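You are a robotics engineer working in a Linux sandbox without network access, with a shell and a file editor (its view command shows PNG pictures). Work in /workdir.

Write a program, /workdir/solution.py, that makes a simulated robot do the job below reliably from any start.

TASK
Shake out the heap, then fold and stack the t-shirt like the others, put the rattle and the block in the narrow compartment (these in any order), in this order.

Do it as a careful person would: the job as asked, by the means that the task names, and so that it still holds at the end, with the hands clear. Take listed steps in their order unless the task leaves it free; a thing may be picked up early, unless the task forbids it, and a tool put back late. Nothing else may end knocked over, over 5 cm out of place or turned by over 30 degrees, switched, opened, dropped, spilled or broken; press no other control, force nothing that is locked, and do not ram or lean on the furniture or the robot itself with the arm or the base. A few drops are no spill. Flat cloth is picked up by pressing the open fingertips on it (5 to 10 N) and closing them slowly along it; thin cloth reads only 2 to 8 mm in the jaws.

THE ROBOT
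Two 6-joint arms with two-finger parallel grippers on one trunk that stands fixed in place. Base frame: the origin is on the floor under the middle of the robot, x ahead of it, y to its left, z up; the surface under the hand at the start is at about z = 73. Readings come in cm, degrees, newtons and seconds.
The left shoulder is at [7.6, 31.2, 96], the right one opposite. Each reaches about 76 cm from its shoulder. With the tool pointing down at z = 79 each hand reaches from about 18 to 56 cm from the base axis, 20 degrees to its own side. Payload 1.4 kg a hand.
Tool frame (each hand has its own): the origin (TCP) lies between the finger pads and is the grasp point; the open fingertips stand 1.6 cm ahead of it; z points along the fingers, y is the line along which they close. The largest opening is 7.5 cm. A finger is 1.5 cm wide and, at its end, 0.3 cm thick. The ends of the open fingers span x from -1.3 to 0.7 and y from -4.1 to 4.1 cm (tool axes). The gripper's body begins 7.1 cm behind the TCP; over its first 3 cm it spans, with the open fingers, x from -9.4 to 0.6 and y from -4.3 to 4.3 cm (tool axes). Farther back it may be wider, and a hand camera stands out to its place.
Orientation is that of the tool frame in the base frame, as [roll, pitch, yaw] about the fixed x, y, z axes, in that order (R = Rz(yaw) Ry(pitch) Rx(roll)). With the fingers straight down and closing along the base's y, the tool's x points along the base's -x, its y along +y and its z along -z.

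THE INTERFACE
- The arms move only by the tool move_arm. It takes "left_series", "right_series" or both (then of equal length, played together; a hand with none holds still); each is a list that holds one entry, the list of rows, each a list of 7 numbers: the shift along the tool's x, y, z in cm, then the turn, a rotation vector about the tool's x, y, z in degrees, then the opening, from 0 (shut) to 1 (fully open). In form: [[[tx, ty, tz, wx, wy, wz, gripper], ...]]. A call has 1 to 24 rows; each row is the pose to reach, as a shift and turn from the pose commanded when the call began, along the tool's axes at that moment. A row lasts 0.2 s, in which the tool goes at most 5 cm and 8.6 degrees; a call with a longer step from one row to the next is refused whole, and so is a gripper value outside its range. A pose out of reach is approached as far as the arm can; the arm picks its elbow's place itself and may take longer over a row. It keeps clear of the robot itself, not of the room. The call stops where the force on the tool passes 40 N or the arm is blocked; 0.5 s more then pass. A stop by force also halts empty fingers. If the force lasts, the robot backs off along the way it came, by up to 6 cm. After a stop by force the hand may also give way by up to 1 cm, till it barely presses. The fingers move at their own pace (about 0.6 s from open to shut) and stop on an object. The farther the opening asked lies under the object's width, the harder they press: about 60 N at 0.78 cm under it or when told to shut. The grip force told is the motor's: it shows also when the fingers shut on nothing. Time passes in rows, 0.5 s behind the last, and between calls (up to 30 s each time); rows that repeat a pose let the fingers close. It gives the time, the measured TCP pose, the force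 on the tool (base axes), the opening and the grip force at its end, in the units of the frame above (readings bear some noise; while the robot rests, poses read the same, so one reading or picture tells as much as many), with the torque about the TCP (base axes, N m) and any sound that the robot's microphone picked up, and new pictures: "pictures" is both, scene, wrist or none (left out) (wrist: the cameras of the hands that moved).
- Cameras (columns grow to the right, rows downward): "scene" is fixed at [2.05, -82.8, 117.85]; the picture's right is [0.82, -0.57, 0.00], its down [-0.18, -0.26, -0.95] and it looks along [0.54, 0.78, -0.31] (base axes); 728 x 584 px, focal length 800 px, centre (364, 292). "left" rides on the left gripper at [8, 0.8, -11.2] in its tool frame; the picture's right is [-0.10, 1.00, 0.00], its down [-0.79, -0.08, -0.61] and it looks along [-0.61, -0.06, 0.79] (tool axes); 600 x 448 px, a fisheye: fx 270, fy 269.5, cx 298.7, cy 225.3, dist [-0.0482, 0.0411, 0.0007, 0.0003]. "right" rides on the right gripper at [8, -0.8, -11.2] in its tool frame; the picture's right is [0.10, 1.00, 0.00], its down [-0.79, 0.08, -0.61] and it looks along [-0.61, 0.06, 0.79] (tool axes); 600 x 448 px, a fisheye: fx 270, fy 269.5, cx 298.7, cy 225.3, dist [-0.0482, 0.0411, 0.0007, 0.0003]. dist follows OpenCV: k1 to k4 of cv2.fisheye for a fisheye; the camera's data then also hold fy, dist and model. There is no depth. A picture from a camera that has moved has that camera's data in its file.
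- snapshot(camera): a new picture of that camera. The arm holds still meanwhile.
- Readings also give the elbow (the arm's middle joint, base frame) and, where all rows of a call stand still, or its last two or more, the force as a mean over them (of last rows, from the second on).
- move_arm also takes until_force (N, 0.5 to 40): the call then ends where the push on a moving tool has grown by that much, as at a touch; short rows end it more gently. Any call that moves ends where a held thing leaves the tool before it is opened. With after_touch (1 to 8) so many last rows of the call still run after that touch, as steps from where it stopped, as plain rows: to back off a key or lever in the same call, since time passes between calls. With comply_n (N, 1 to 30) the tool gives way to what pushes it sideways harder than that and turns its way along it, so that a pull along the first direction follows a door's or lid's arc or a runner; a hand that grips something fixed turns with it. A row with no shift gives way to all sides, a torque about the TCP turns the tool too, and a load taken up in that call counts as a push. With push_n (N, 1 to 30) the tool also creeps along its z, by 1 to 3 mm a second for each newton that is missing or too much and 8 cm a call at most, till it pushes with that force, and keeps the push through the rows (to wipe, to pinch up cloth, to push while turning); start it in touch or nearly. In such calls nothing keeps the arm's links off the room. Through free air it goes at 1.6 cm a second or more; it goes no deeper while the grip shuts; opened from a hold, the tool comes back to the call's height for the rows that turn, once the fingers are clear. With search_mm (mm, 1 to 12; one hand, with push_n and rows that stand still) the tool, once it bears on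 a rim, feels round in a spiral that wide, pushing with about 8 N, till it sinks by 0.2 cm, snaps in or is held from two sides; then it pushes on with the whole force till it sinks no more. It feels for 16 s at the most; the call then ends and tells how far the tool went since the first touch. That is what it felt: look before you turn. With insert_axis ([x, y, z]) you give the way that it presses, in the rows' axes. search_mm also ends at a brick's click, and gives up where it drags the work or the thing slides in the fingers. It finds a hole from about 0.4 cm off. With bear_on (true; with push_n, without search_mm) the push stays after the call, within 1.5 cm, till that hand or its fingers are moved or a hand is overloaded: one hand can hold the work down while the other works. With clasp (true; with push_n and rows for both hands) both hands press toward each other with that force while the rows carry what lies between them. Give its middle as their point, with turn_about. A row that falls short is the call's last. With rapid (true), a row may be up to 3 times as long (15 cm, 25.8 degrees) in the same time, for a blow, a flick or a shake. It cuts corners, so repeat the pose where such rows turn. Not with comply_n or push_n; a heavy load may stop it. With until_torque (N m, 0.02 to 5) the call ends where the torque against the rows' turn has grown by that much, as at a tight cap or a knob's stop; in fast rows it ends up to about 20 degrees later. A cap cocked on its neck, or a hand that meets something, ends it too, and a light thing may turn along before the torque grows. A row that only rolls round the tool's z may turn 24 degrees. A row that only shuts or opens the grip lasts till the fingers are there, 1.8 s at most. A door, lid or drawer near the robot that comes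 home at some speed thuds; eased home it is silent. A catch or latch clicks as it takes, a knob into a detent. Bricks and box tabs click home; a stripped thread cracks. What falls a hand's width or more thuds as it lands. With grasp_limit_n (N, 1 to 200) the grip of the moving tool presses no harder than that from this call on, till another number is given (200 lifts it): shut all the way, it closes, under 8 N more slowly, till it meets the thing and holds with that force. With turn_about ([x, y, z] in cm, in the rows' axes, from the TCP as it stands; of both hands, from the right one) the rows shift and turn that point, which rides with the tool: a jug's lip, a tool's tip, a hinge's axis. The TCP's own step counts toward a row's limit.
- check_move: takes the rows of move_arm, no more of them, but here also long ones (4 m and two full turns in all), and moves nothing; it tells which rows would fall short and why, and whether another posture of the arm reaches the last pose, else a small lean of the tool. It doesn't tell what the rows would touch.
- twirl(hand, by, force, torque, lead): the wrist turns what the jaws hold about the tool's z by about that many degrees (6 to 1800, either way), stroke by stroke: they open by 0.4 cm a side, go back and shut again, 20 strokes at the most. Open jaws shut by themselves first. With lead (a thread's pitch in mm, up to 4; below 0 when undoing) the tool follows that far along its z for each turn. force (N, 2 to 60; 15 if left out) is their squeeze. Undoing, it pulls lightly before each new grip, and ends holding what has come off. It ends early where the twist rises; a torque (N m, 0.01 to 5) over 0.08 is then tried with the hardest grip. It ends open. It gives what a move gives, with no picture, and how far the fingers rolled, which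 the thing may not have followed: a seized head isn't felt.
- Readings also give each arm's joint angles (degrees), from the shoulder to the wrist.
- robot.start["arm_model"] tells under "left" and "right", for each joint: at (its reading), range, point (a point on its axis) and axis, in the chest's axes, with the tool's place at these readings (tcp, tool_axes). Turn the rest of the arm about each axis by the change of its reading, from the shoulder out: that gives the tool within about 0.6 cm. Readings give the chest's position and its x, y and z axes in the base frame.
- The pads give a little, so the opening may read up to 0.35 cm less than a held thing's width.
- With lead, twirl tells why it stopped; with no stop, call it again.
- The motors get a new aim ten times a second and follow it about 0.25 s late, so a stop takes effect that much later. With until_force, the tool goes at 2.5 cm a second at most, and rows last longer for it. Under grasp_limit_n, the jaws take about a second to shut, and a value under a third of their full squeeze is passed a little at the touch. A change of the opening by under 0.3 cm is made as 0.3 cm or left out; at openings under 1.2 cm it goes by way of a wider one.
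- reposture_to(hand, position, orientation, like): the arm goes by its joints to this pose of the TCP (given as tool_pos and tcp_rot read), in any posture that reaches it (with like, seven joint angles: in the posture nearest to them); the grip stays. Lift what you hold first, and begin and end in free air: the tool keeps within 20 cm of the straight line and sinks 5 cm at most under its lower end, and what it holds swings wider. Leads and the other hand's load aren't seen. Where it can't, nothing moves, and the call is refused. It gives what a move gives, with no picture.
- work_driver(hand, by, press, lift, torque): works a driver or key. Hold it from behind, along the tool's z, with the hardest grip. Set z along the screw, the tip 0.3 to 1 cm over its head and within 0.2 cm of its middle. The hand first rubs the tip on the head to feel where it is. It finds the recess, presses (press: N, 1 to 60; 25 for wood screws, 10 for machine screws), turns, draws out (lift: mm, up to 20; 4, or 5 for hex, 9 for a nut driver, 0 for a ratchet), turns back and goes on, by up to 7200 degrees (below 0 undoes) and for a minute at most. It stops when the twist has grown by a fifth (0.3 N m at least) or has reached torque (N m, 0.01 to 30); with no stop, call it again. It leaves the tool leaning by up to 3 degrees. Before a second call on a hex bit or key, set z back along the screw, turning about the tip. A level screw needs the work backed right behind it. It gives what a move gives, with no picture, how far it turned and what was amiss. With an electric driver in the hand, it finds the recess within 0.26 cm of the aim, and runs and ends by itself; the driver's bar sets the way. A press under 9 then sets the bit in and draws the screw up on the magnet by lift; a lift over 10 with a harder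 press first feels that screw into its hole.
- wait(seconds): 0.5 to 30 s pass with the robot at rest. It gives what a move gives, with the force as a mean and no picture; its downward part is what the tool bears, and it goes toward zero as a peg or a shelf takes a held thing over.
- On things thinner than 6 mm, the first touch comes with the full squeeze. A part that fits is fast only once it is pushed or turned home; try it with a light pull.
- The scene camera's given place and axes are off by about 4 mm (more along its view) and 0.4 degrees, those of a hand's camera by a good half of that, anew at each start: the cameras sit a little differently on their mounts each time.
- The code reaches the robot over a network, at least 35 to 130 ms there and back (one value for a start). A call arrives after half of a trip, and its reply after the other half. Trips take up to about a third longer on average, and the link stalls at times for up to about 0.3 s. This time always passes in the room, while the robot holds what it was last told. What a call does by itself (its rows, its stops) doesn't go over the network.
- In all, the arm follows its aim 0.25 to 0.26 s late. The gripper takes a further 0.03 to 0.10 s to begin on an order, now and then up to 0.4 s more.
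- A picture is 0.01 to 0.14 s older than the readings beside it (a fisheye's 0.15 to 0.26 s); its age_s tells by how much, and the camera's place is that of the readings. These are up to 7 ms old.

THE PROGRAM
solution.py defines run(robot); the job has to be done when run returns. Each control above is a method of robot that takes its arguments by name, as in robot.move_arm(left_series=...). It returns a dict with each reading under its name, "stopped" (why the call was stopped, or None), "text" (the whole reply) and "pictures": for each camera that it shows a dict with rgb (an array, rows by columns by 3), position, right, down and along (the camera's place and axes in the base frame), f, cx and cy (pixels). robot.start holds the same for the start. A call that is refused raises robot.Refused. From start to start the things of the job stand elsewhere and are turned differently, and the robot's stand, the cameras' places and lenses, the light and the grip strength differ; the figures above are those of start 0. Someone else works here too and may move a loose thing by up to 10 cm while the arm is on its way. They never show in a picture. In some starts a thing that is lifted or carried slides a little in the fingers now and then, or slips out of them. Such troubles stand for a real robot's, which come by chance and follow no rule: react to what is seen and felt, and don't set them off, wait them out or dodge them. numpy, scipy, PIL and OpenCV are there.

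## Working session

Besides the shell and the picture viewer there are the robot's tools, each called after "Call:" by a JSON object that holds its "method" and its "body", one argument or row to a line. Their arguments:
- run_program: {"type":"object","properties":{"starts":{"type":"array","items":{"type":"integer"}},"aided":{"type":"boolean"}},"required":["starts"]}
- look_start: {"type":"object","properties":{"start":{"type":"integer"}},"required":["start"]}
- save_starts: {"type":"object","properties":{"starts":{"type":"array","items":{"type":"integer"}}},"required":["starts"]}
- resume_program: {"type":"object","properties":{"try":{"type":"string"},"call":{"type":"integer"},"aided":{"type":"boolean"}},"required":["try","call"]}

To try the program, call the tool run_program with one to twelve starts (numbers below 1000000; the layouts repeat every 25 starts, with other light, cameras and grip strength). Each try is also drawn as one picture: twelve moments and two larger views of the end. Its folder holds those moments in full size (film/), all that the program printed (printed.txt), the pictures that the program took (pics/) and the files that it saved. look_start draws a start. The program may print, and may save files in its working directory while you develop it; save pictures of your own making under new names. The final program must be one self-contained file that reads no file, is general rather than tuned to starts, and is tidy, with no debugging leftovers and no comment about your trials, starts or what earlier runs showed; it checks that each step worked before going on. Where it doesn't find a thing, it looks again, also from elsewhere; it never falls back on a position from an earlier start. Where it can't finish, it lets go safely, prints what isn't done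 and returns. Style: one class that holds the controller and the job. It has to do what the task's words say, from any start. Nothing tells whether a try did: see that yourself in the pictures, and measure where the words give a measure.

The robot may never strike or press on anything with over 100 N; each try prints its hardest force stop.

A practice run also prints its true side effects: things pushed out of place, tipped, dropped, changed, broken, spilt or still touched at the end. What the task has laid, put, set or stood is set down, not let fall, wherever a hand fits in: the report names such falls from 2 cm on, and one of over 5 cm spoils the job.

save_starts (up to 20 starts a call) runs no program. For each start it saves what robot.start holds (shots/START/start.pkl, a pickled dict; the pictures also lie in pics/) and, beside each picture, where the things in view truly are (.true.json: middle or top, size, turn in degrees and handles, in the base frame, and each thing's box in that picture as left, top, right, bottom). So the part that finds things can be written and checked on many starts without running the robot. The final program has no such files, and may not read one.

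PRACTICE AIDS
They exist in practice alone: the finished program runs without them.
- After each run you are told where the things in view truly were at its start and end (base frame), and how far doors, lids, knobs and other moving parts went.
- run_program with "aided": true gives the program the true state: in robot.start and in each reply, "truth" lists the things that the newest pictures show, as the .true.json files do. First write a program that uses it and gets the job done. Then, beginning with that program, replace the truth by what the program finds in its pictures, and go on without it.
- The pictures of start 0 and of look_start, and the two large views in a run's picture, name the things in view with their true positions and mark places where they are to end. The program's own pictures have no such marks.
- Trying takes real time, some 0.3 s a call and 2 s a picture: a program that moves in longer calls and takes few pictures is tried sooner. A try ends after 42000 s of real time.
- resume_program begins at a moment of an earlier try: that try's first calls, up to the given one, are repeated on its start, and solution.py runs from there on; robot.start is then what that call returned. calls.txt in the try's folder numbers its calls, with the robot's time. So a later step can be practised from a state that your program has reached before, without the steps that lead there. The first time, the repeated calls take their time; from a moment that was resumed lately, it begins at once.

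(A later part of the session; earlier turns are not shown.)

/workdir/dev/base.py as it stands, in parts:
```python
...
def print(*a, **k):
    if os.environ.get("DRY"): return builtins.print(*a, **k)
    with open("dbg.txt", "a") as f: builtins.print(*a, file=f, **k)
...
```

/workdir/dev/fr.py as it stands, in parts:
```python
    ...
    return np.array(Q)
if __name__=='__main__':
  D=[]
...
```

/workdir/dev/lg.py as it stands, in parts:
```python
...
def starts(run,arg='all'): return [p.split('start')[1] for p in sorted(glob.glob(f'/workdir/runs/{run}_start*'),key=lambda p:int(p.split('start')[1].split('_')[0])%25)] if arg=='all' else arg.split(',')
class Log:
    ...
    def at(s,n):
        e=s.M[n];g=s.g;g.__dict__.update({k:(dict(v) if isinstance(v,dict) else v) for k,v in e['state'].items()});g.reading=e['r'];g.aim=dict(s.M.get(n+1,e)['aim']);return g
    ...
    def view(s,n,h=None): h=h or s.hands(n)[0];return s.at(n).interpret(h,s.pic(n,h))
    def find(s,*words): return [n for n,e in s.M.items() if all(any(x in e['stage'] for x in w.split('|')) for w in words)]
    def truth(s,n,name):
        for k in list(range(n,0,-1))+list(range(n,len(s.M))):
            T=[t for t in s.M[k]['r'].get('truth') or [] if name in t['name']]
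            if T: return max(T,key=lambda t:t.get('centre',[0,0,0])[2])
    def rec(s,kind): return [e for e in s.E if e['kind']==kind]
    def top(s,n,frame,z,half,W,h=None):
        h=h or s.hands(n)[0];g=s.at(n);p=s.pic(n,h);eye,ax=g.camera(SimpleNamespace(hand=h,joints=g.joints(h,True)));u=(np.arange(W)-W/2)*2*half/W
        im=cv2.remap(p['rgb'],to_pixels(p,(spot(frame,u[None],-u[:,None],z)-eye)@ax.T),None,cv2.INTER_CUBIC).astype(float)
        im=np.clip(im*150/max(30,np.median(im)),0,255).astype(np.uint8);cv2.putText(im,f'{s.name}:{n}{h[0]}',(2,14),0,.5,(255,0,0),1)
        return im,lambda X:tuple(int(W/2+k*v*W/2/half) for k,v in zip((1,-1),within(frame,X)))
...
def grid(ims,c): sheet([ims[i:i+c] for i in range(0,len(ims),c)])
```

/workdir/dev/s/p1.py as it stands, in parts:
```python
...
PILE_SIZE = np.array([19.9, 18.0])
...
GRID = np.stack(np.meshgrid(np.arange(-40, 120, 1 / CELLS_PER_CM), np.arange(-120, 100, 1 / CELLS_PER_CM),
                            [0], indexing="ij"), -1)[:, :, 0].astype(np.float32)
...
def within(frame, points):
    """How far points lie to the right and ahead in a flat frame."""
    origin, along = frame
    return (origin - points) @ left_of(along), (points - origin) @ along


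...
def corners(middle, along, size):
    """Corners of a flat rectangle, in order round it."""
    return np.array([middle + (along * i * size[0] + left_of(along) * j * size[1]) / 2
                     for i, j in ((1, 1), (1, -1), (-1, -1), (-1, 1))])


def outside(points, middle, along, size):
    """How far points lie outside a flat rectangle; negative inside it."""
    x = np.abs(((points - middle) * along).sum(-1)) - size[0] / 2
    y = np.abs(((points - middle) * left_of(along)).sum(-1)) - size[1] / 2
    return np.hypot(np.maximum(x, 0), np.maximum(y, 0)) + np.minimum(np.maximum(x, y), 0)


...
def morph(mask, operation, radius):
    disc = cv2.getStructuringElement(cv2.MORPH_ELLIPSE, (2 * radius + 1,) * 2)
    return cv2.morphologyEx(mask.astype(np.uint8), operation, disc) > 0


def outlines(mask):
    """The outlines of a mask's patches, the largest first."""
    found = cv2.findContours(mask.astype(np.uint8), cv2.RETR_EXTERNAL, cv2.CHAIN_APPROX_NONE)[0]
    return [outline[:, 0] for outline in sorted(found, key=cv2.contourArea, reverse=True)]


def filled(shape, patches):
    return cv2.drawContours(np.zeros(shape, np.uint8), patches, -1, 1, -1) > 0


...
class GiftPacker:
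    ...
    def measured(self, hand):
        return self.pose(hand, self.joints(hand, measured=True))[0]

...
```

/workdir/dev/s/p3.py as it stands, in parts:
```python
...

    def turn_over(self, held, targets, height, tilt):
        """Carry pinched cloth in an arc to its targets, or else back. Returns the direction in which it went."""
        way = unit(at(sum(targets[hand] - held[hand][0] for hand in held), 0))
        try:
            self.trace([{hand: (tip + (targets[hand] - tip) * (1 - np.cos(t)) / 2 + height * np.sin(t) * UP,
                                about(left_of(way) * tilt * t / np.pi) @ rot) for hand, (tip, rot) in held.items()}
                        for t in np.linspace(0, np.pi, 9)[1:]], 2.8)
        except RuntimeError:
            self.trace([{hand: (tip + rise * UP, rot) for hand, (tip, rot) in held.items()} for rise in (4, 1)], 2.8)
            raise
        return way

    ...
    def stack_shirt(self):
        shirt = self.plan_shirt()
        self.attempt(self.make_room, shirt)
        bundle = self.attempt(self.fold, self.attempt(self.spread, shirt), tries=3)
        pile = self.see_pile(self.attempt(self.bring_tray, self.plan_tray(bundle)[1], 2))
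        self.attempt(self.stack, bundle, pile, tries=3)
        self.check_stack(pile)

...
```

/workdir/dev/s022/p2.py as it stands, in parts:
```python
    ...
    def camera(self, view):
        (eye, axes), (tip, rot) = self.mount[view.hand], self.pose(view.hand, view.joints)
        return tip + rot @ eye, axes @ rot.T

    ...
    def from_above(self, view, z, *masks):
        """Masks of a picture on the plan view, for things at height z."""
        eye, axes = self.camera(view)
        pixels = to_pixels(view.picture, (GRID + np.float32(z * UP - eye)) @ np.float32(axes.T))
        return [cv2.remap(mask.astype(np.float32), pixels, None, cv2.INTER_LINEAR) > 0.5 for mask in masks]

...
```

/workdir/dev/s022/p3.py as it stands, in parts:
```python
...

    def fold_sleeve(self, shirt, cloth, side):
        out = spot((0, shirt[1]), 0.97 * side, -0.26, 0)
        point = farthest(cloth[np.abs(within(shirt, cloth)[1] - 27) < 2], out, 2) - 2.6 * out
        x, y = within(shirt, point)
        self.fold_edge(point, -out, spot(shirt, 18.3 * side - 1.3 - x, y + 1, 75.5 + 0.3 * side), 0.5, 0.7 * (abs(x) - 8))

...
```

```bash
cd /workdir/dev; grep -n -A5 "def fold_sleeve" s020/p3.py s021/p3.py | cut -c1-200; cat > se.py <<'E'
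"""se.py RUN...: strip edges after the sleeves, from the true neck and the first frame"""
from lg import *
def cloth(L,n,z):
    v=L.view(n);g=L.g;m=g.from_above(v,z,v.cloth)[0];return GRID[filled(m.shape,outlines(morph(m,cv2.MORPH_OPEN,1))[:1])].astype(float)
if __name__=='__main__':
 for run in sys.argv[1:]:
  for s in starts(run):
    L=Log(run,s);T=[e for e in L.rec('turn_over') if 'fold_sleeve' in e['stage']]
    if len(T)<2: continue
    sh=[e for e in L.rec('align') if e['n']<T[0]['n']][-1]['out'];looks=L.find('look');n0=[n for n in looks if n<T[0]['n']][-1];n=[n for n in looks if n>T[1]['n']][0]
    x,y=within(sh,cloth(L,n,74.3));nk=[within(sh,np.array(L.truth(k,'green')['neck'])) for k in (n0,T[0]['n'],n)]
    ed=lambda l:np.percentile(x[np.abs(y-l)<.7],[0,100]) if np.any(np.abs(y-l)<.7) else None
    P=[]
    for e in T[:2]:
        h=list(e['args'][0])[0];k=[k for k in L.find('lower') if k<e['n']][-1];P.append(h[0]+str(np.r_[within(sh,L.at(k+1).measured(h)),within(sh,L.at(e['n']).measured(h))]))
    print(run,f'{s:>3}',*P,'neck',np.array(nk)[:,0],'y32',ed(32),'y24',ed(24),'y14',ed(14),'y4',ed(4))
E
python3 se.py 021 022
```

```text
s021/p3.py:226:    def fold_sleeve(self, shirt, cloth, side):
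s021/p3.py-227-        out = spot((0, shirt[1]), 0.97 * side, -0.26, 0)
s021/p3.py-228-        point = farthest(cloth[np.abs(within(shirt, cloth)[1] - 27) < 2], out, 2) - 2.6 * out
s021/p3.py-229-        x, y = within(shirt, point)
s021/p3.py-230-        self.fold_edge(point, -out, spot(shirt, 18.6 * side - x, y + SLEEVE_RISE, 75.5 + 0.3 * side), 0.5, 0.7 * (abs(x) - 8))
s021/p3.py-231-
021   2 r[-22.   27.3   2.7  30.7] l[20.3 27.2 -1.  30.7] neck [-0.8 -2.  -1.7] y32 [-8.8  9.9] y24 [-8.2  8.6] y14 [-8.5  8.3] y4 [-11.8  12.2]
021  30 r[-21.5  26.2   1.8  28.6] l[20.8 26.3 -1.1 28.8] neck [-0.6 -1.2 -0.2] y32 [-7.4  8.9] y24 [-7.7  8.6] y14 [-8.5  8.1] y4 [-9.1 13.7]
021  31 r[-20.4  27.7   0.2  29.8] r[15.8 26.7  3.5 29.3] neck [1.  0.3 0.2] y32 [-8.5 11.2] y24 [-8.4  9.3] y14 [-9.  10.3] y4 [-9.7 14.5]
021  34 r[-20.8  27.    1.9  28.7] l[20.5 27.1 -0.5 28.2] neck [-0.9 -1.7 -0.3] y32 [-8.1  9.3] y24 [-8.4  8.8] y14 [-9.4  9. ] y4 [-10.7   9.4]
021  39 l[-21.4  27.7   1.4  30.2] l[21.5 26.4 -2.  29. ] neck [ 0.1 -0.2  0.7] y32 [-9.9  8.9] y24 [-9.6  8.4] y14 [-9.8  8.2] y4 [-9.5 11.3]
021  40 r[-20.1  26.1   1.1  29.1] r[20.7 27.5 -0.2 30.3] neck [-1.  -2.7 -1.4] y32 [-7.7  9. ] y24 [-7.7  8.1] y14 [-7.8  7.6] y4 [-8.1 12.8]
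021  45 r[-20.8  27.5   1.   30.4] r[19.8 26.8  0.3 30.4] neck [-0.5 -1.1  0.1] y32 [-8.2 10.6] y24 [-8.   8.8] y14 [-10.7   7.9] y4 [-13.5  12. ]
021  21 r[-21.6  27.    1.9  28.8] l[20.3 27.2 -1.  28.8] neck [-0.7 -1.3 -1.2] y32 [-9.   9.7] y24 [-9.4  9.5] y14 [-9.9 10.3] y4 [-11.   11.5]
022  28 r[-21.2  26.9   0.8  28.4] l[21.2 26.6 -3.1 28.2] neck [-0.6 -1.6 -0.2] y32 [-8.   8.5] y24 [-8.5  8.5] y14 [-9.4  9.2] y4 [-10.5  10. ]
022  29 r[-21.9  25.9   0.4  27.1] r[17.8 27.2 -0.8 28.3] neck [-1.8 -2.8 -0.9] y32 [-7.7  7.5] y24 [-9.   7.8] y14 [-11.4   8. ] y4 [-13.2  13.5]
022  56 r[-20.3  27.2  -0.7  28.3] r[20.1 27.3 -2.4 28.3] neck [-0.5 -1.4  0.8] y32 [-7.   8.7] y24 [-7.4  8.6] y14 [-8.5  8.4] y4 [-9.1 12.6]
022  33 r[-20.8  26.1  -0.3  27.3] r[20.8 26.7 -2.6 28. ] neck [-0.8 -1.5 -0.6] y32 [-10.1   8.8] y24 [-10.6   7.9] y14 [-11.6   9.3] y4 [-13.1  13.3]
022  59 r[-20.5  27.3  -0.4  28.9] r[21.3 26.7 -2.8 27.5] neck [0.9 0.  0.2] y32 [-11.4   8.8] y24 [-11.   9.] y14 [-11.7   9.7] y4 [-13.9  11.3]
022  38 r[-18.3  26.   -2.7  27.1] r[18.2 26.9 -0.  28.1] neck [-1.7 -2.5 -2.1] y32 [-9.2  8.7] y24 [-9.7  8.3] y14 [-12.6   8.7] y4 [-13.6  11.4]
022  43 r[-21.3  25.3   1.1  27. ] l[20.8 27.  -2.3 28.5] neck [-1.2 -1.7 -0.9] y32 [-9.1  8.7] y24 [-9.3  8.9] y14 [-10.5   9.6] y4 [-12.5  13.3]
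022  44 r[-19.2  27.2  -1.8  28.8] r[15.2 26.6  2.5 28. ] neck [1.2 0.5 0.5] y32 [-10.8   9.7] y24 [-10.3  10.9] y14 [-10.5  12.2] y4 [-11.3  13.9]
022  48 l[-21.6  27.6   0.6  28.7] l[21.  27.  -3.  28.4] neck [ 0.  -0.6  0.6] y32 [-9.2  7.8] y24 [-9.4  7.7] y14 [-10.1   7.7] y4 [-14.4  12.2]
022  74 r[-21.   27.    1.   28.3] l[20.4 26.8 -2.4 28.7] neck [-0.4 -1.  -0.1] y32 [-7.9  8.6] y24 [-8.6  8.4] y14 [-9.4  8.9] y4 [-10.1  14.1]
```

```bash
cd /workdir/dev; cat > ev.py <<'E'
"""ev.py RUN starts [all]: measures of the stack from its last picture (or every picture)"""
from lg import *
from se import cloth
ims=[]
for s in starts(*sys.argv[1:3]):
    L=Log(sys.argv[1],s);P=L.rec('see_pile');ns=L.find('look','check_stack|square_up');ns=[n for n in ns if n+1 not in ns]
    if not ns: print(s,'no stack');continue
    for n in ns if len(sys.argv)>3 else ns[-1:]:
        fr=P[-1]['out'];x,y=within(fr,cloth(L,n,78.7));v=L.view(n);g=L.g
        def prof(a,b,sg): lv=np.linspace(b.min()+1.5,b.max()-1.5,15);return np.array([np.max(sg*a[np.abs(b-l)<.3]) for l in lv])
        st=[(p.max()-np.median(p)) for p in (prof(x,y,-1),prof(x,y,1),prof(y,x,-1),prof(y,x,1))]
        red=GRID[g.from_above(v,80.6,v.red)[0]&(outside(GRID,*fr,PILE_SIZE)<-1)];hx,hy=within(fr,red.mean(0)) if len(red) else (9,9)
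        print(f"{s:>4}:{n} w {np.ptp(x):.1f} l {np.ptp(y):.1f} edges {-x.min()-9:+.1f} {x.max()-9:+.1f} | {-y.min()-9.95:+.1f} {y.max()-9.95:+.1f} stick",np.array(st),f"fill {len(x)/16/np.ptp(x)/np.ptp(y):.2f} heart {hx-(x.min()+x.max())/2:+.1f} {hy:+.1f} area {len(red)/16:.0f} eye",np.r_[within(fr,g.camera(v)[0]),g.camera(v)[0][2]-79])
        im,px=L.top(n,fr,78.7,15,320);cv2.polylines(im,[np.array([px(p) for p in corners(*fr,PILE_SIZE)])],True,(255,255,0),1);ims.append(im)
grid(ims,6)
E
python3 ev.py 022 all
```

```text
51 no stack
  28:126 w 21.4 l 19.2 edges +1.9 +1.5 | -0.8 +0.1 stick [0.4 0.4 0.2 0.8] fill 0.88 heart -1.5 -2.8 area 36 eye [ 0.  -0.1 44.1]
  29:133 w 19.6 l 19.8 edges -0.3 +1.9 | -0.8 +0.7 stick [0.4 0.5 0.3 1. ] fill 0.89 heart -1.0 -1.9 area 38 eye [-0.2 -0.1 43.9]
  56:138 w 19.5 l 20.2 edges +1.1 +0.4 | -1.2 +1.4 stick [1.6 0.7 0.7 1.5] fill 0.68 heart -0.5 -3.1 area 36 eye [ 0.  -0.2 43.9]
  33:143 w 21.0 l 18.7 edges +0.3 +2.6 | -1.9 +0.7 stick [0.5 0.4 0.2 0.9] fill 0.89 heart -1.1 -1.3 area 38 eye [-0.  -0.1 44. ]
  59:106 w 21.0 l 19.8 edges +1.0 +2.0 | -0.9 +0.8 stick [0.5 0.5 0.3 1. ] fill 0.87 heart -1.9 -2.7 area 38 eye [-0.1 -0.2 44. ]
  38:132 w 20.9 l 19.1 edges +0.5 +2.4 | -1.6 +0.8 stick [0.9 0.2 0.4 0.9] fill 0.90 heart -0.8 -1.7 area 37 eye [-0.1 -0.1 44. ]
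  43:120 w 19.3 l 19.0 edges +2.3 -1.0 | -0.7 -0.2 stick [0.4 0.2 0.2 0.4] fill 0.93 heart -0.7 -3.2 area 35 eye [ 0.1  0.1 43.7]
  44:135 w 23.7 l 21.6 edges +1.5 +4.2 | +0.7 +1.0 stick [0.8 1.1 0.3 1.6] fill 0.83 heart -0.4 -2.1 area 35 eye [ 0.  -0.1 43.8]
70 no stack
  48:117 w 20.2 l 19.6 edges +0.7 +1.5 | -1.8 +1.5 stick [0.4 1.1 0.5 0.7] fill 0.86 heart -2.2 -0.9 area 39 eye [ 0.2 -0.1 39.9]
  74:116 w 20.4 l 19.7 edges +1.6 +0.8 | -1.4 +1.1 stick [0.4 0.2 0.4 0.8] fill 0.89 heart -0.6 -1.5 area 40 eye [ 0.2 -0.1 39.9]
```

View /tmp/v.png

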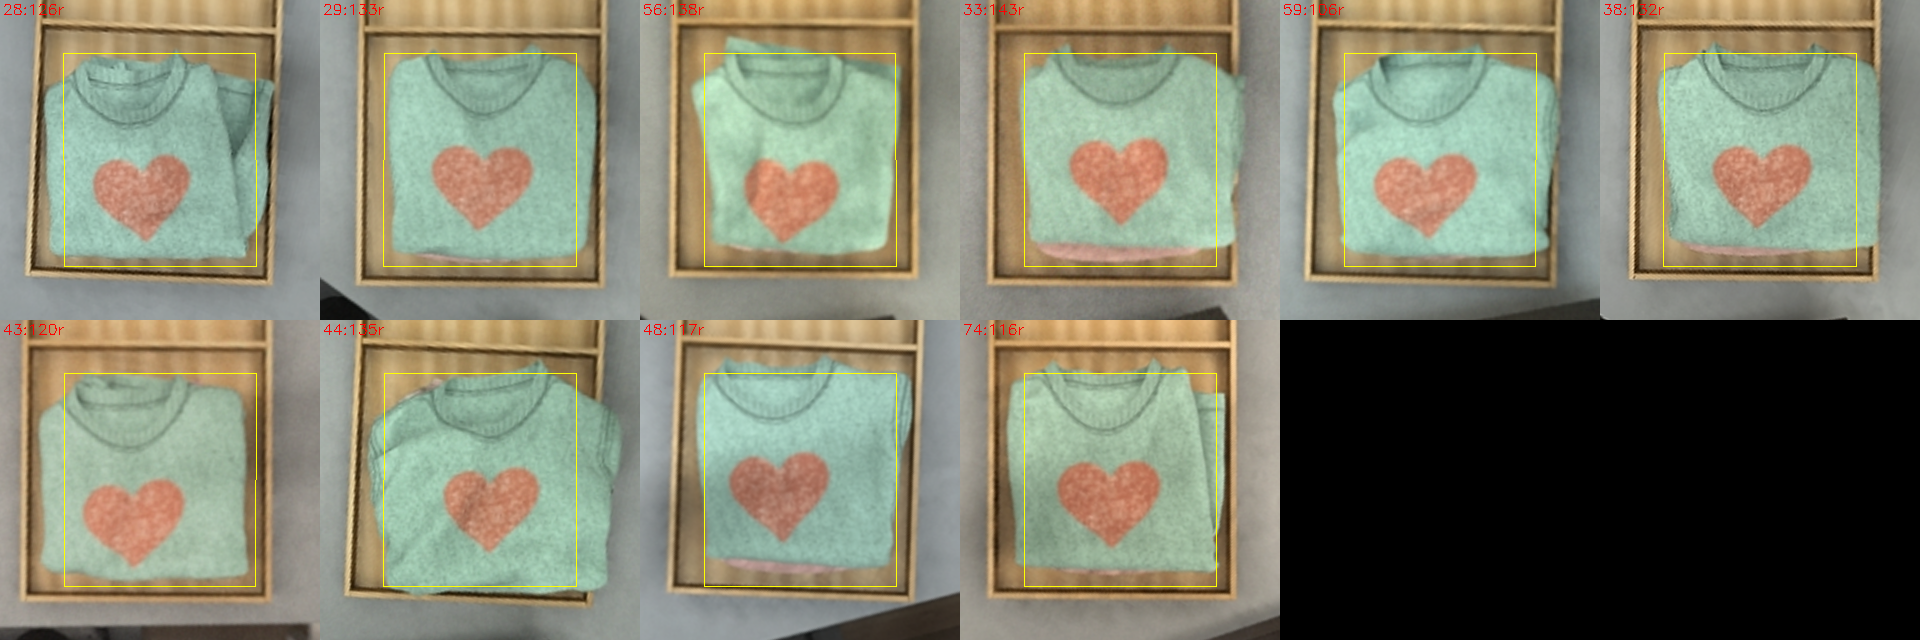

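```bash
cd /workdir/dev && cat s/p1.py
```

```text
"""Shake out, fold and stack a baby t-shirt, then put a rattle and a block in the tray.

Lengths are in cm and angles in degrees, in the base frame. A hand's pose is the
point between its fingertips together with the rotation matrix of its tool frame.
"""
from contextlib import suppress
from types import SimpleNamespace

import cv2
import numpy as np
from scipy.optimize import least_squares
from scipy.spatial.transform import Rotation

HANDS = ("left", "right")
SIDE = {"left": 1, "right": -1}
OTHER = {"left": "right", "right": "left"}
UP = np.array([0, 0, 1.0])
FAR = 999 * UP
DOWN = np.diag([-1.0, 1.0, -1.0])

# The robot. Points on a hand are given in tool axes, from its fingertips.
ROOT = {hand: np.array([6.0, 30.0 * SIDE[hand], 96.0]) for hand in HANDS}
JOINT_LOW = np.array([-145.0, -85, 5, -85, -84, -115])
JOINT_HIGH = np.array([145.0, 115, 170, 85, 84, 115])
TCP = np.array([0.3, 0, -1.6])
WRIST = np.array([-4.1, 0, -18.23])
FINGER_BALLS = np.array([[-2, 2.8, -5], [-2, -2.8, -5]])
HAND_BALLS = np.array([*FINGER_BALLS, [-8.1, 2.5, -8.9], [-8.1, -2.5, -8.9], [-4.1, 3.2, -10.6], [-4.1, -3.2, -10.6],
                       [-4.1, 0, -14.1], [-4.1, 0, -18.6], [8.8, 0, -13.4]])
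BALL_RADII = np.array([1.8, 1.8, 1.3, 1.3, 2.2, 2.2, 3.2, 3.5, 1.5, 3.7, 4.5, 5, 5, 5, 5])
BEAM = (np.array([4.0, 0, 83]), np.eye(3), np.array([12.0, 44, 3]))
BEAM_OUTLINE = (BEAM[0], np.array([1.0, 0, 0]), 2 * BEAM[2])
JAWS = 7.5
NO_ROOM = 450

# The things. Flat sizes are (depth away from the robot, width).
TABLE_Z, RIM_Z, PILE_Z = 73.0, 75.6, 77.4
TABLE_SIZE = np.array([52.0, 120.0])
TRAY_SIZE = np.array([34.5, 25.0])
PILE_SIZE = np.array([19.9, 18.0])
PILE_IN_TRAY, COMPARTMENT_IN_TRAY = -4.9, 12.9
MIDDLE_Z = {"rattle": 74.6, "block": 74.9, "heap": 75.0, "pile": PILE_Z}
TOYS = ("rattle", "block")
TOY_SIZE = {"rattle": np.array([11.4, 3.8, 3.3]), "block": np.array([3.8, 3.8, 3.8])}
TOY_OPENING = {"rattle": 0.55, "block": 0.9}
TOY_IN_COMPARTMENT = {"rattle": 3.9, "block": -6.4}
HALF_SHIRT = np.array([(4.8, 0), (14.6, 0), (14.6, 8), (14.6, 16), (20, 22.8), (23, 29), (13, 35), (4.8, 38.5)])
SHIRT = np.vstack([HALF_SHIRT, HALF_SHIRT[::-1] * [-1, 1]])

# The plan view on which pictures are measured.
CELLS_PER_CM = 4
GRID = np.stack(np.meshgrid(np.arange(-40, 120, 1 / CELLS_PER_CM), np.arange(-120, 100, 1 / CELLS_PER_CM),
                            [0], indexing="ij"), -1)[:, :, 0].astype(np.float32)


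def unit(v):
    return v / (np.linalg.norm(v, axis=-1, keepdims=True) + 1e-12)


def length(v):
    """Horizontal length."""
    return np.hypot(v[..., 0], v[..., 1])


def azimuth(v):
    return np.degrees(np.arctan2(v[..., 1], v[..., 0]))


def toward(angle):
    """Horizontal unit vector with this azimuth."""
    angle = np.radians(angle)
    return np.stack([np.cos(angle), np.sin(angle), 0 * angle], -1)


def left_of(v):
    return np.cross(UP, v)


def at(point, z):
    """The same point at another height."""
    return point * np.array([1, 1, 0]) + z * UP


def wrap(angle, period=360):
    return (angle + period / 2) % period - period / 2


def turn(axes, *angles):
    """Rotation matrices for turns about fixed axes, one after the other."""
    angles = np.stack(np.broadcast_arrays(*angles), -1)
    turns = Rotation.from_euler(axes, angles.reshape(-1, len(axes)), degrees=True)
    return turns.as_matrix().reshape(*angles.shape[:-1], 3, 3)


def about(vector):
    return Rotation.from_rotvec(vector, degrees=True).as_matrix()


def rotation_vector(matrix):
    return Rotation.from_matrix(matrix).as_rotvec(degrees=True)


def tool(yaw, lean, spin=0):
    """Fingers down, spun about themselves, then leaning toward the azimuth yaw."""
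    return turn("zyz", spin, -np.asarray(lean), yaw) @ DOWN


def combinations(*choices):
    return [axis.ravel() for axis in np.meshgrid(*choices, indexing="ij")]


def spot(frame, right, ahead, z=TABLE_Z):
    """A point given in a flat frame, which is a pair of origin and direction ahead."""
    origin, along = frame
    return at(origin + np.asarray(ahead)[..., None] * along - np.asarray(right)[..., None] * left_of(along), z)


def within(frame, points):
    """How far points lie to the right and ahead in a flat frame."""
    origin, along = frame
    return (origin - points) @ left_of(along), (points - origin) @ along


def ring(middle, radius):
    return middle + radius * toward(np.arange(0, 360, 45))


def corners(middle, along, size):
    """Corners of a flat rectangle, in order round it."""
    return np.array([middle + (along * i * size[0] + left_of(along) * j * size[1]) / 2
                     for i, j in ((1, 1), (1, -1), (-1, -1), (-1, 1))])


def outside(points, middle, along, size):
    """How far points lie outside a flat rectangle; negative inside it."""
    x = np.abs(((points - middle) * along).sum(-1)) - size[0] / 2
    y = np.abs(((points - middle) * left_of(along)).sum(-1)) - size[1] / 2
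    return np.hypot(np.maximum(x, 0), np.maximum(y, 0)) + np.minimum(np.maximum(x, y), 0)


def farthest(points, direction, band=0.5):
    """The middle of a shape's outermost end in a direction."""
    direction = unit(direction)
    reach = points @ direction
    middle = points[reach > reach.max() - band].mean(0)
    return middle + direction * (reach.max() - middle @ direction)


def strain(margins):
    """A cost that grows fast as any of the margins, in cm, runs out."""
    return np.exp(-np.array(margins) / 2).sum(0)


def hover(tips, rots):
    """Where a hand waits before a grip, with the thing in its camera's view."""
    return tips - 6 * rots[..., 2] + 4 * UP


def forward(q):
    """Pose of an ideal arm's hand, from the arm's root."""
    q2, q3, q4 = np.radians(np.cumsum(q[1:4]) - [0, 90, 180])
    out = 2 + 26.4 * np.sin(q2) + 24.5 * np.cos(q3) + 6 * np.sin(q3) - 7.4 * np.sin(q4)
    up = 26.4 * np.cos(q2) - 24.5 * np.sin(q3) + 6 * np.cos(q3) - 7.4 * np.cos(q4)
    rot = turn("yz", np.degrees(q4), q[0]) @ turn("zx", q[5], q[4]) @ DOWN
    return toward(q[0]) * out + UP * up - rot @ WRIST, rot


def inverse(tips, rots):
    """Joint angles of an ideal arm for a stack of poses, and whether the arm is long enough."""
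    wrist = tips + rots @ WRIST
    yaw = np.arctan2(wrist[:, 1], wrist[:, 0])
    c, s, m = np.cos(yaw)[:, None], np.sin(yaw)[:, None], rots @ DOWN
    out, side, up = c * m[:, 0] + s * m[:, 1], c * m[:, 1] - s * m[:, 0], m[:, 2]
    pitch = np.arctan2(out[:, 2], up[:, 2])
    roll, spin = np.arcsin(np.clip(-side[:, 2], -1, 1)), np.arctan2(side[:, 0], side[:, 1])
    r, z = length(wrist) - 2 + 7.4 * np.sin(pitch), wrist[:, 2] + 7.4 * np.cos(pitch)
    upper, lower = 26.4, np.hypot(24.5, 6)
    stretch = (r * r + z * z - upper ** 2 - lower ** 2) / (2 * upper * lower)
    bend = np.arccos(np.clip(stretch, -1, 1))
    q2 = np.arctan2(r, z) - np.arctan2(lower * np.sin(bend), upper + lower * np.cos(bend))
    q3 = bend + np.arctan2(6, 24.5)
    q = np.degrees(np.stack([yaw, q2, q3, wrap(pitch - q2 - q3 + np.pi, 2 * np.pi), roll, spin], 1))
    return q, (np.abs(stretch) < 0.975) & (length(wrist) > 11)


def sag(q):
    """How far the joints give under the arm's weight, which their readings don't show."""
    q = np.radians(q.T)
    return np.array([0 * q[0], 0.7 * np.sin(q[1]), 0 * q[2], np.sin(q[1] + q[2] + q[3]),
                     -0.6 * np.sin(q[4]), 0 * q[5]]).T


def arm_balls(tips, rots, q):
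    """Middles of the balls that cover a hand and its forearm, from the arm's root."""
    out, q2 = toward(q[:, 0]), np.radians(q[:, 1:2])
    pitch = np.radians(q[:, 1:4].sum(1, keepdims=True) - 180)
    wrist = tips + rots @ WRIST
    joint = wrist + 7.4 * (np.sin(pitch) * out + np.cos(pitch) * UP)
    motor = wrist + 5.3 * (np.cos(pitch) * out - np.sin(pitch) * UP)
    elbow = (2 + 26.4 * np.sin(q2)) * out + 26.4 * np.cos(q2) * UP
    hand = np.atleast_2d(tips)[:, None] + HAND_BALLS @ rots.transpose(0, 2, 1)
    arm = np.stack([motor, joint, (2 * joint + elbow) / 3, (joint + 2 * elbow) / 3, elbow, 0.6 * elbow], 1)
    return np.concatenate([hand, arm], 1)


def arms_gap(balls, others):
    """The least gap between two arms' balls."""
    squares = ((balls ** 2).sum(-1)[..., None] + (others ** 2).sum(-1)[..., None, :]
               - 2 * balls @ np.swapaxes(others, -1, -2))
    return (np.sqrt(np.abs(squares)) - BALL_RADII[:, None] - BALL_RADII).min((-2, -1))


def lens(picture, angle):
    """Distance from a picture's centre, in focal lengths, at which a ray at this angle (rad) lands."""
    if "dist" not in picture:
        return np.tan(np.minimum(angle, 1.4))
    return angle * np.polyval([*picture["dist"][::-1], 1], angle * angle)


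def to_pixels(picture, rays):
    off = length(rays) + 1e-9
    scale = picture["f"] * lens(picture, np.arctan2(off, rays[..., 2])) / off
    return (rays[..., :2] * scale[..., None] + [picture["cx"], picture["cy"]]).astype(np.float32)


def to_rays(picture, pixels):
    off = (pixels - np.array([picture["cx"], picture["cy"]])) / picture["f"]
    angles = np.linspace(0, 1.4, 200)
    angle = np.interp(length(off), lens(picture, angles), angles)[..., None]
    return np.concatenate([unit(off) * np.sin(angle), np.cos(angle)], -1)


def commonest(values, low, high):
    counts, edges = np.histogram(values, 60, (low, high))
    return edges[np.convolve(counts, np.hanning(9), "same").argmax():][:2].mean()


def morph(mask, operation, radius):
    disc = cv2.getStructuringElement(cv2.MORPH_ELLIPSE, (2 * radius + 1,) * 2)
    return cv2.morphologyEx(mask.astype(np.uint8), operation, disc) > 0


def outlines(mask):
    """The outlines of a mask's patches, the largest first."""
    found = cv2.findContours(mask.astype(np.uint8), cv2.RETR_EXTERNAL, cv2.CHAIN_APPROX_NONE)[0]
    return [outline[:, 0] for outline in sorted(found, key=cv2.contourArea, reverse=True)]


def filled(shape, patches):
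    return cv2.drawContours(np.zeros(shape, np.uint8), patches, -1, 1, -1) > 0


def grown(seeds, mask):
    """The patches of a mask that hold a seed."""
    labels = cv2.connectedComponents(mask.astype(np.uint8))[1]
    return mask & np.isin(labels, labels[seeds & mask])


def centroid(outline):
    """Middle and area of a flat outline."""
    moments = cv2.moments(outline[:, :2].astype(np.float32))
    area = moments["m00"] + 1e-9
    return np.array([moments["m10"] / area, moments["m01"] / area, outline[0, 2]]), area


def fit_rectangle(evidence, size, around, angles):
    """Middle and direction of the rectangle, near a point, across whose edges evidence falls off most."""
    steps = np.arange(-0.85 * max(size), 0.85 * max(size), 1 / CELLS_PER_CM)
    near = np.hypot(steps, steps[:, None]) < 0.3 * max(size)
    fits = []
    for angle in angles:
        along, across = toward(angle), toward(angle + 90)
        first = (around + steps[0] * (along + across) - GRID[0, 0]) * CELLS_PER_CM
        turned = cv2.warpAffine(evidence.astype(np.float32), np.c_[across, along, first][1::-1],
                                (len(steps),) * 2, flags=cv2.INTER_LINEAR | cv2.WARP_INVERSE_MAP)
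        inner, exact, outer = (cv2.boxFilter(turned, -1, [int(side * CELLS_PER_CM) | 1 for side in size[::-1] + more],
                                             normalize=False, borderType=cv2.BORDER_CONSTANT) for more in (-6, 0, 6))
        score = cv2.GaussianBlur(2.05 * exact - inner - outer, (0, 0), 2) * near
        i, j = np.unravel_index(score.argmax(), score.shape)
        fits.append((score[i, j], at(around, 0) + steps[i] * along + steps[j] * across, along))
    return max(fits, key=lambda fit: fit[0])[1:]


class GiftPacker:
    """The controller and the job. A step that finds it has failed raises RuntimeError."""

    def __init__(self, robot):
        self.robot = robot
        self.troubles = RuntimeError, robot.Refused
        self.reading = robot.start
        self.aim = {hand: self.read_pose(hand) for hand in HANDS}
        self.opening = {hand: min(1.0, self.width(hand) / JAWS) for hand in HANDS}
        self.joint_error = {hand: np.zeros(6) for hand in HANDS}
        self.root = dict(ROOT)
        self.mount = {hand: self.camera_mount(hand) for hand in HANDS}
        self.table = None
        self.tray = None
        self.home = None
        self.heap = None
        self.toys = {}
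        self.stacked = False
        self.flap = 9.8
        self.deviations = turn("zxy", *combinations(range(-90, 91, 15), range(-45, 46, 15), range(-98, 43, 7)))

    # ---- The arms ----

    def read_pose(self, hand):
        rot = turn("xyz", *self.reading[hand + "_tcp_rot"])
        return self.reading[hand + "_tool_pos"] - rot @ TCP, rot

    def width(self, hand):
        return self.reading[hand + "_grip_width"]

    def joints(self, hand, measured=False):
        tip, rot = self.read_pose(hand) if measured else self.aim[hand]
        return inverse(tip - ROOT[hand], rot[None])[0][0]

    def pose(self, hand, q=None):
        """Where a hand truly is at these joint readings (by default, the commanded ones)."""
        q = self.joints(hand) if q is None else q
        tip, rot = forward(q + self.joint_error[hand] + sag(q))
        return tip + self.root[hand], rot

    def measured(self, hand):
        return self.pose(hand, self.joints(hand, measured=True))[0]

    def room(self, hand, tips, rots):
        """For a stack of true poses: joint readings, the arm's balls, and their clearance."""
        true_q, reached = inverse(tips - self.root[hand], rots)
        q = true_q - self.joint_error[hand] - sag(true_q)
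        balls = self.root[hand] + arm_balls(tips - self.root[hand], rots, true_q)
        gap = balls[..., 2] - TABLE_Z - 0.5
        boxes = [(*BEAM, 3.8)]
        if self.table is not None:
            gap = np.minimum(gap, self.from_wall(balls) - 1.0)
        if self.tray is not None:
            axes = turn("z", azimuth(self.tray[1]))
            boxes += [(spot(self.tray, 0, 0), axes, [*TRAY_SIZE / 2, 3.5], 0.7),
                      (spot(self.tray, 0, PILE_IN_TRAY), axes, [*PILE_SIZE / 2, 4.5 + 3.5 * self.stacked], 0.7)]
        boxes += [(middle, turn("z", azimuth(along)), TOY_SIZE[name] / 2, 0.7) for name, (middle, along) in self.toys.items()]
        for middle, axes, half, margin in boxes:
            beyond = np.maximum(np.abs((balls - middle) @ axes) - half, 0)
            gap = np.minimum(gap, np.linalg.norm(beyond, axis=2) - margin)
        reached &= np.all((q >= JOINT_LOW) & (q <= JOINT_HIGH), 1)
        return q, balls, np.where(reached, (gap - BALL_RADII)[:, len(FINGER_BALLS):].min(1), -99.0)

    def from_wall(self, points):
        return (self.table[0] - points) @ self.table[1] + TABLE_SIZE[0] / 2

    def balls(self, hand):
        tip, rot = self.pose(hand)
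        return self.room(hand, tip, rot[None])[1][0]

    def postures(self, hand, poses, others):
        """Joint readings and balls along poses, whose rotations may bend to stay in reach and clear."""
        last, total, trail = self.joints(hand)[None], np.zeros(1), []
        for (tip, rot), other in zip(poses, others):
            heading = turn("z", azimuth(tip - ROOT[hand]))
            rots = heading @ self.deviations @ (heading.T @ rot)
            q, balls, gap = self.room(hand, tip, rots)
            if gap.max() < -1.5:
                raise RuntimeError(f"the {hand} arm has no room at {np.round(tip)}")
            off = 3 - np.einsum("nij,ij->n", rots, rot)
            cost = off + 100 * np.minimum(gap, 0) ** 2 + np.minimum(arms_gap(balls, other) - 4, 0) ** 2 * 5
            if len(trail) == len(poses) - 1:
                cost += 20 * off + 20 * (off > 1e-6)
            best = np.argsort(cost)[:200]
            moves = total + 4 * (np.radians(q[best, None] - last) ** 2).sum(2)
            trail.append((q[best], balls[best], moves.argmin(1)))
            last, total = q[best], moves.min(1) + cost[best]
        choice, chosen = total.argmin(), []
        for q, balls, before in reversed(trail):
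            chosen.insert(0, (q[choice], balls[choice]))
            choice = before[choice]
        return [np.array(column) for column in zip(*chosen)]

    def send(self, rows, **options):
        """Command each hand's list of poses, as they are read. Returns whether all were reached."""
        count = len(next(iter(rows.values())))
        for first in range(0, count, 24):
            series = {}
            for hand, poses in rows.items():
                tip0, rot0 = self.aim[hand]
                series[hand + "_series"] = [[
                    np.r_[rot0.T @ (tip + rot @ TCP - tip0) - TCP, rotation_vector(rot0.T @ rot),
                          self.opening[hand]].tolist() for tip, rot in poses[first:first + 24]]]
            self.reading = self.robot.move_arm(**series, **options)
            cut = self.reading["stopped"] or any("out of reach" in key for key in self.reading)
            for hand, poses in rows.items():
                self.aim[hand] = self.read_pose(hand) if cut else poses[first:first + 24][-1]
            if self.reading["stopped"]:
                raise RuntimeError(f"a move was stopped: {self.reading['stopped']}")
            if cut:
                return False
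        return True

    def drive(self, courses, step, swivel=8.0):
        """Go through joint readings, by at most step cm and swivel degrees a row."""
        courses = {hand: np.vstack([self.joints(hand), q]) for hand, q in courses.items()}
        marks = np.arange(len(next(iter(courses.values()))))

        def poses(hand, times):
            between = np.array([np.interp(times, marks, joint) for joint in courses[hand].T]).T
            return [(ROOT[hand] + tip, rot) for tip, rot in map(forward, between)]

        times, need = np.linspace(0, marks[-1], 6 * marks[-1] + 1), 1e-6
        for hand in courses:
            tips, rots = map(np.array, zip(*poses(hand, times)))
            swivels = rotation_vector(rots[1:] @ rots[:-1].transpose(0, 2, 1))
            need = np.maximum(need, np.linalg.norm([np.diff(tips, axis=0) / step, swivels / swivel], axis=2).max(0))
        rows = np.r_[0, np.cumsum(need)]
        times = np.interp(np.linspace(0, rows[-1], int(np.ceil(rows[-1])) + 1)[1:], rows, times)
        if not self.send({hand: poses(hand, times) for hand in courses}):
            if swivel < 3:
                raise RuntimeError("an arm could not follow its way")
            nearest = sum(np.abs(q - self.joints(hand)).sum(1) for hand, q in courses.items()).argmin()
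            self.drive({hand: q[min(nearest + 1, marks[-1]):] for hand, q in courses.items()}, step * 0.6, swivel * 0.6)

    def trace(self, stations, step=4.5):
        """Move in straight lines through stations, each a dict of the hands' true poses."""
        last = {hand: self.pose(hand) for hand in stations[0]}
        dense = {hand: [] for hand in last}
        for station in stations:
            changes = {hand: (tip - last[hand][0], rotation_vector(rot @ last[hand][1].T))
                       for hand, (tip, rot) in station.items()}
            count = 1 + int(max(np.linalg.norm([shift / 7, swivel / 25], axis=1).max()
                                for shift, swivel in changes.values()))
            for hand, (shift, swivel) in changes.items():
                dense[hand] += [(self.within_reach(hand, last[hand][0] + shift * t), about(swivel * t) @ last[hand][1])
                                for t in np.arange(1, count + 1) / count]
            last = station
        order = sorted(dense, key=lambda hand: -max(length(tip - ROOT[hand]) for tip, _ in dense[hand]))
        others = [self.balls(OTHER[order[0]]) + FAR * (len(order) - 1)] * len(dense[order[0]])
        courses = {}
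        for hand in order + order[:len(order) - 1]:
            courses[hand], others = self.postures(hand, dense[hand], others)
        self.drive(courses, step)

    def within_reach(self, hand, tip, margin=2):
        """The nearest point that the hand gets to, with a margin to the wall."""
        if self.table is not None:
            tip = tip - self.table[1] * max(0, margin - self.from_wall(tip))
        out = at(tip - self.root[hand], 0)
        return tip - unit(out) * max(0, length(out) - np.interp(tip[2], [74, 90, 105, 115], [72.5, 76, 76, 73.5]))

    def ground(self, point, radius=0):
        """Height of the table, or of the pile if that lies within a radius of the point."""
        if self.tray is None or outside(point, *self.pile(), PILE_SIZE) > radius:
            return TABLE_Z
        return PILE_Z + 3 * self.stacked

    def pile(self):
        return spot(self.tray, 0, PILE_IN_TRAY), self.tray[1]

    def route(self, ends, lead, height):
        """Close stations between joint readings, over what lies between. With a lead, that side's hand goes first."""
        count = 3 * (1 + int((1 + abs(lead)) * max(np.abs(b - a).max() for a, b in ends.values()) / 18))
        stations = [{} for _ in range(count)]
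        for hand, (a, b) in ends.items():
            start, end = self.pose(hand, a)[0], self.pose(hand, b)[0]
            clear = min(height, min(start[2], end[2]) + length(end - start))
            times = (1 + abs(lead)) * np.arange(1, count + 1) / count + min(0, lead * SIDE[hand])
            for station, t in zip(stations, np.clip(times, 0, 1)):
                tip, rot = self.pose(hand, a + (b - a) * t)
                if 0 < t < 1:
                    tip = self.within_reach(hand, at(tip, max(tip[2], clear, self.ground(tip, 12) + 5)), 8)
                station[hand] = tip, rot
        return stations

    def apart(self, station):
        """The gap between the arms at a station; a hand that it doesn't name stays where it is."""
        poses = {hand: station.get(hand) or self.pose(hand) for hand in HANDS}
        return arms_gap(*(self.room(hand, tip, rot[None])[1][0] for hand, (tip, rot) in poses.items()))

    def travel(self, goals, height=91):
        """Go to poses in free air, joint by joint, with the timing that keeps the arms apart."""
        ends = {hand: (self.joints(hand), self.postures(hand, [goal], [self.balls(hand) + FAR])[0][0])
                for hand, goal in goals.items()}
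        routes = []
        for lead in (0, 0.5, -0.5, 1, -1) if len(goals) == 2 else (0,):
            stations = self.route(ends, lead, height)
            routes.append((min(map(self.apart, stations)), stations[2::3]))
            if routes[-1][0] > min(8, self.apart({}), self.apart(stations[-1])) - 0.5:
                break
        self.trace(max(routes, key=lambda route: route[0])[1])

    def ease(self, hand):
        """Back an arm away from whatever it has come too close to."""
        for _ in range(4):
            q = self.joints(hand) + np.stack(combinations(*[(0, -5, 5)] * 4, [0], [0]), 1)
            tips, rots = map(np.array, zip(*(self.pose(hand, joints) for joints in q)))
            _, balls, gap = self.room(hand, tips, rots)
            score = (np.minimum(arms_gap(balls, self.balls(OTHER[hand])), 7) + np.minimum(gap, 0.5)
                     + np.minimum(tips[:, 2] - tips[0, 2], 0) - 0.05 * np.linalg.norm(tips - tips[0], axis=1))
            if score.argmax() == 0:
                break
            self.drive({hand: q[[score.argmax()]]}, 2.5)

    def reach(self, goals):
        """Travel to goals, with a hand that has none out of the way."""
        idle = [hand for hand in HANDS
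                if hand not in goals and np.linalg.norm(self.pose(hand)[0] - self.rest(hand)[0]) > 5]
        if goals or idle:
            self.travel({**goals, **{hand: self.rest(hand) for hand in idle}})

    @staticmethod
    def rest(hand):
        return ROOT[hand] + 22 * toward(25 * SIDE[hand]) + 7 * UP, tool(25 * SIDE[hand], 20)

    def shift(self, hands, *offsets, step=4.0):
        """Move hands through offsets from where they are, as far as possible without turning them."""
        poses = {hand: self.pose(hand) for hand in hands}
        self.trace([{hand: (tip + offset, rot) for hand, (tip, rot) in poses.items()} for offset in offsets], step)

    def jaws(self, hands, opening):
        self.opening.update({hand: opening for hand in hands})
        self.send({hand: [self.aim[hand]] for hand in hands})

    def settle(self, tips):
        """Make up for the soft joints, so that the fingertips rest where they should."""
        self.trace([{hand: (self.pose(hand)[0] + np.clip(tip - self.measured(hand), -1.2, 1.2), self.pose(hand)[1])
                     for hand, tip in tips.items()}])

    def crowding(self, hand, points, rots):
        """For each rotation, a cost that rises with a twisted wrist and with lack of room at the points."""
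        rooms = [self.room(hand, point, rots) for point in points]
        return 0.1 * np.abs(rooms[0][0][:, 5]) - 100 * np.minimum(np.min([gap for _, _, gap in rooms], 0), 0)

    def choose(self, options):
        """Given each hand's (points, rotations, costs), the best rotations with the arms apart, and their cost."""
        costs, rots, balls = [], [], []
        for hand, (points, candidates, cost) in options.items():
            cost = cost + self.crowding(hand, points, candidates)
            best = np.argsort(cost)[np.unique(np.geomspace(1, max(1, np.sum(cost < 400)), 200).astype(int)) - 1]
            costs.append(cost[best])
            rots.append(candidates[best])
            balls.append([self.room(hand, point[best] if point.ndim > 1 else point, candidates[best])[1] for point in points])
        total = costs[0]
        if len(options) == 2:
            gap = np.min([arms_gap(mine[:, None], other) for mine, other in zip(*balls)], 0)
            total = costs[0][:, None] + costs[1] + 20 * np.maximum(4.5 - gap, 0) ** 2
        chosen = np.unravel_index(total.argmin(), total.shape)
        return {hand: candidates[i] for hand, candidates, i in zip(options, rots, chosen)}, total.min()

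    def bent(self, hand, points, rot, hinge):
        """Options for a hand that holds cloth: near a rotation, turning about the hinge rather than twisting it."""
        heading = turn("z", azimuth(points[0] - ROOT[hand]))
        turns = heading @ self.deviations @ heading.T
        twist = np.degrees(np.arccos(np.clip(turns @ hinge @ hinge, -1, 1)))
        return points, turns @ rot, twist ** 2 / 50 + 0.3 * np.linalg.norm(rotation_vector(turns), axis=1)

    @staticmethod
    def level(point, closing, slack, lean, outward=0 * UP):
        """Options for jaws that close level, about along the azimuth closing, with their middle outward of a point."""
        side, off, leans = combinations((90, -90), range(-slack, slack + 1, 5), range(-30, 43, 4))
        rots = tool(closing + side + off, leans)
        tips = point + rots[:, :, 1] * (rots[:, :, 1] @ outward)[:, None]
        return [tips, tips + 7.3 * UP], rots, 0.5 * np.abs(leans - lean) + 60 * (off / max(slack, 1)) ** 2
```

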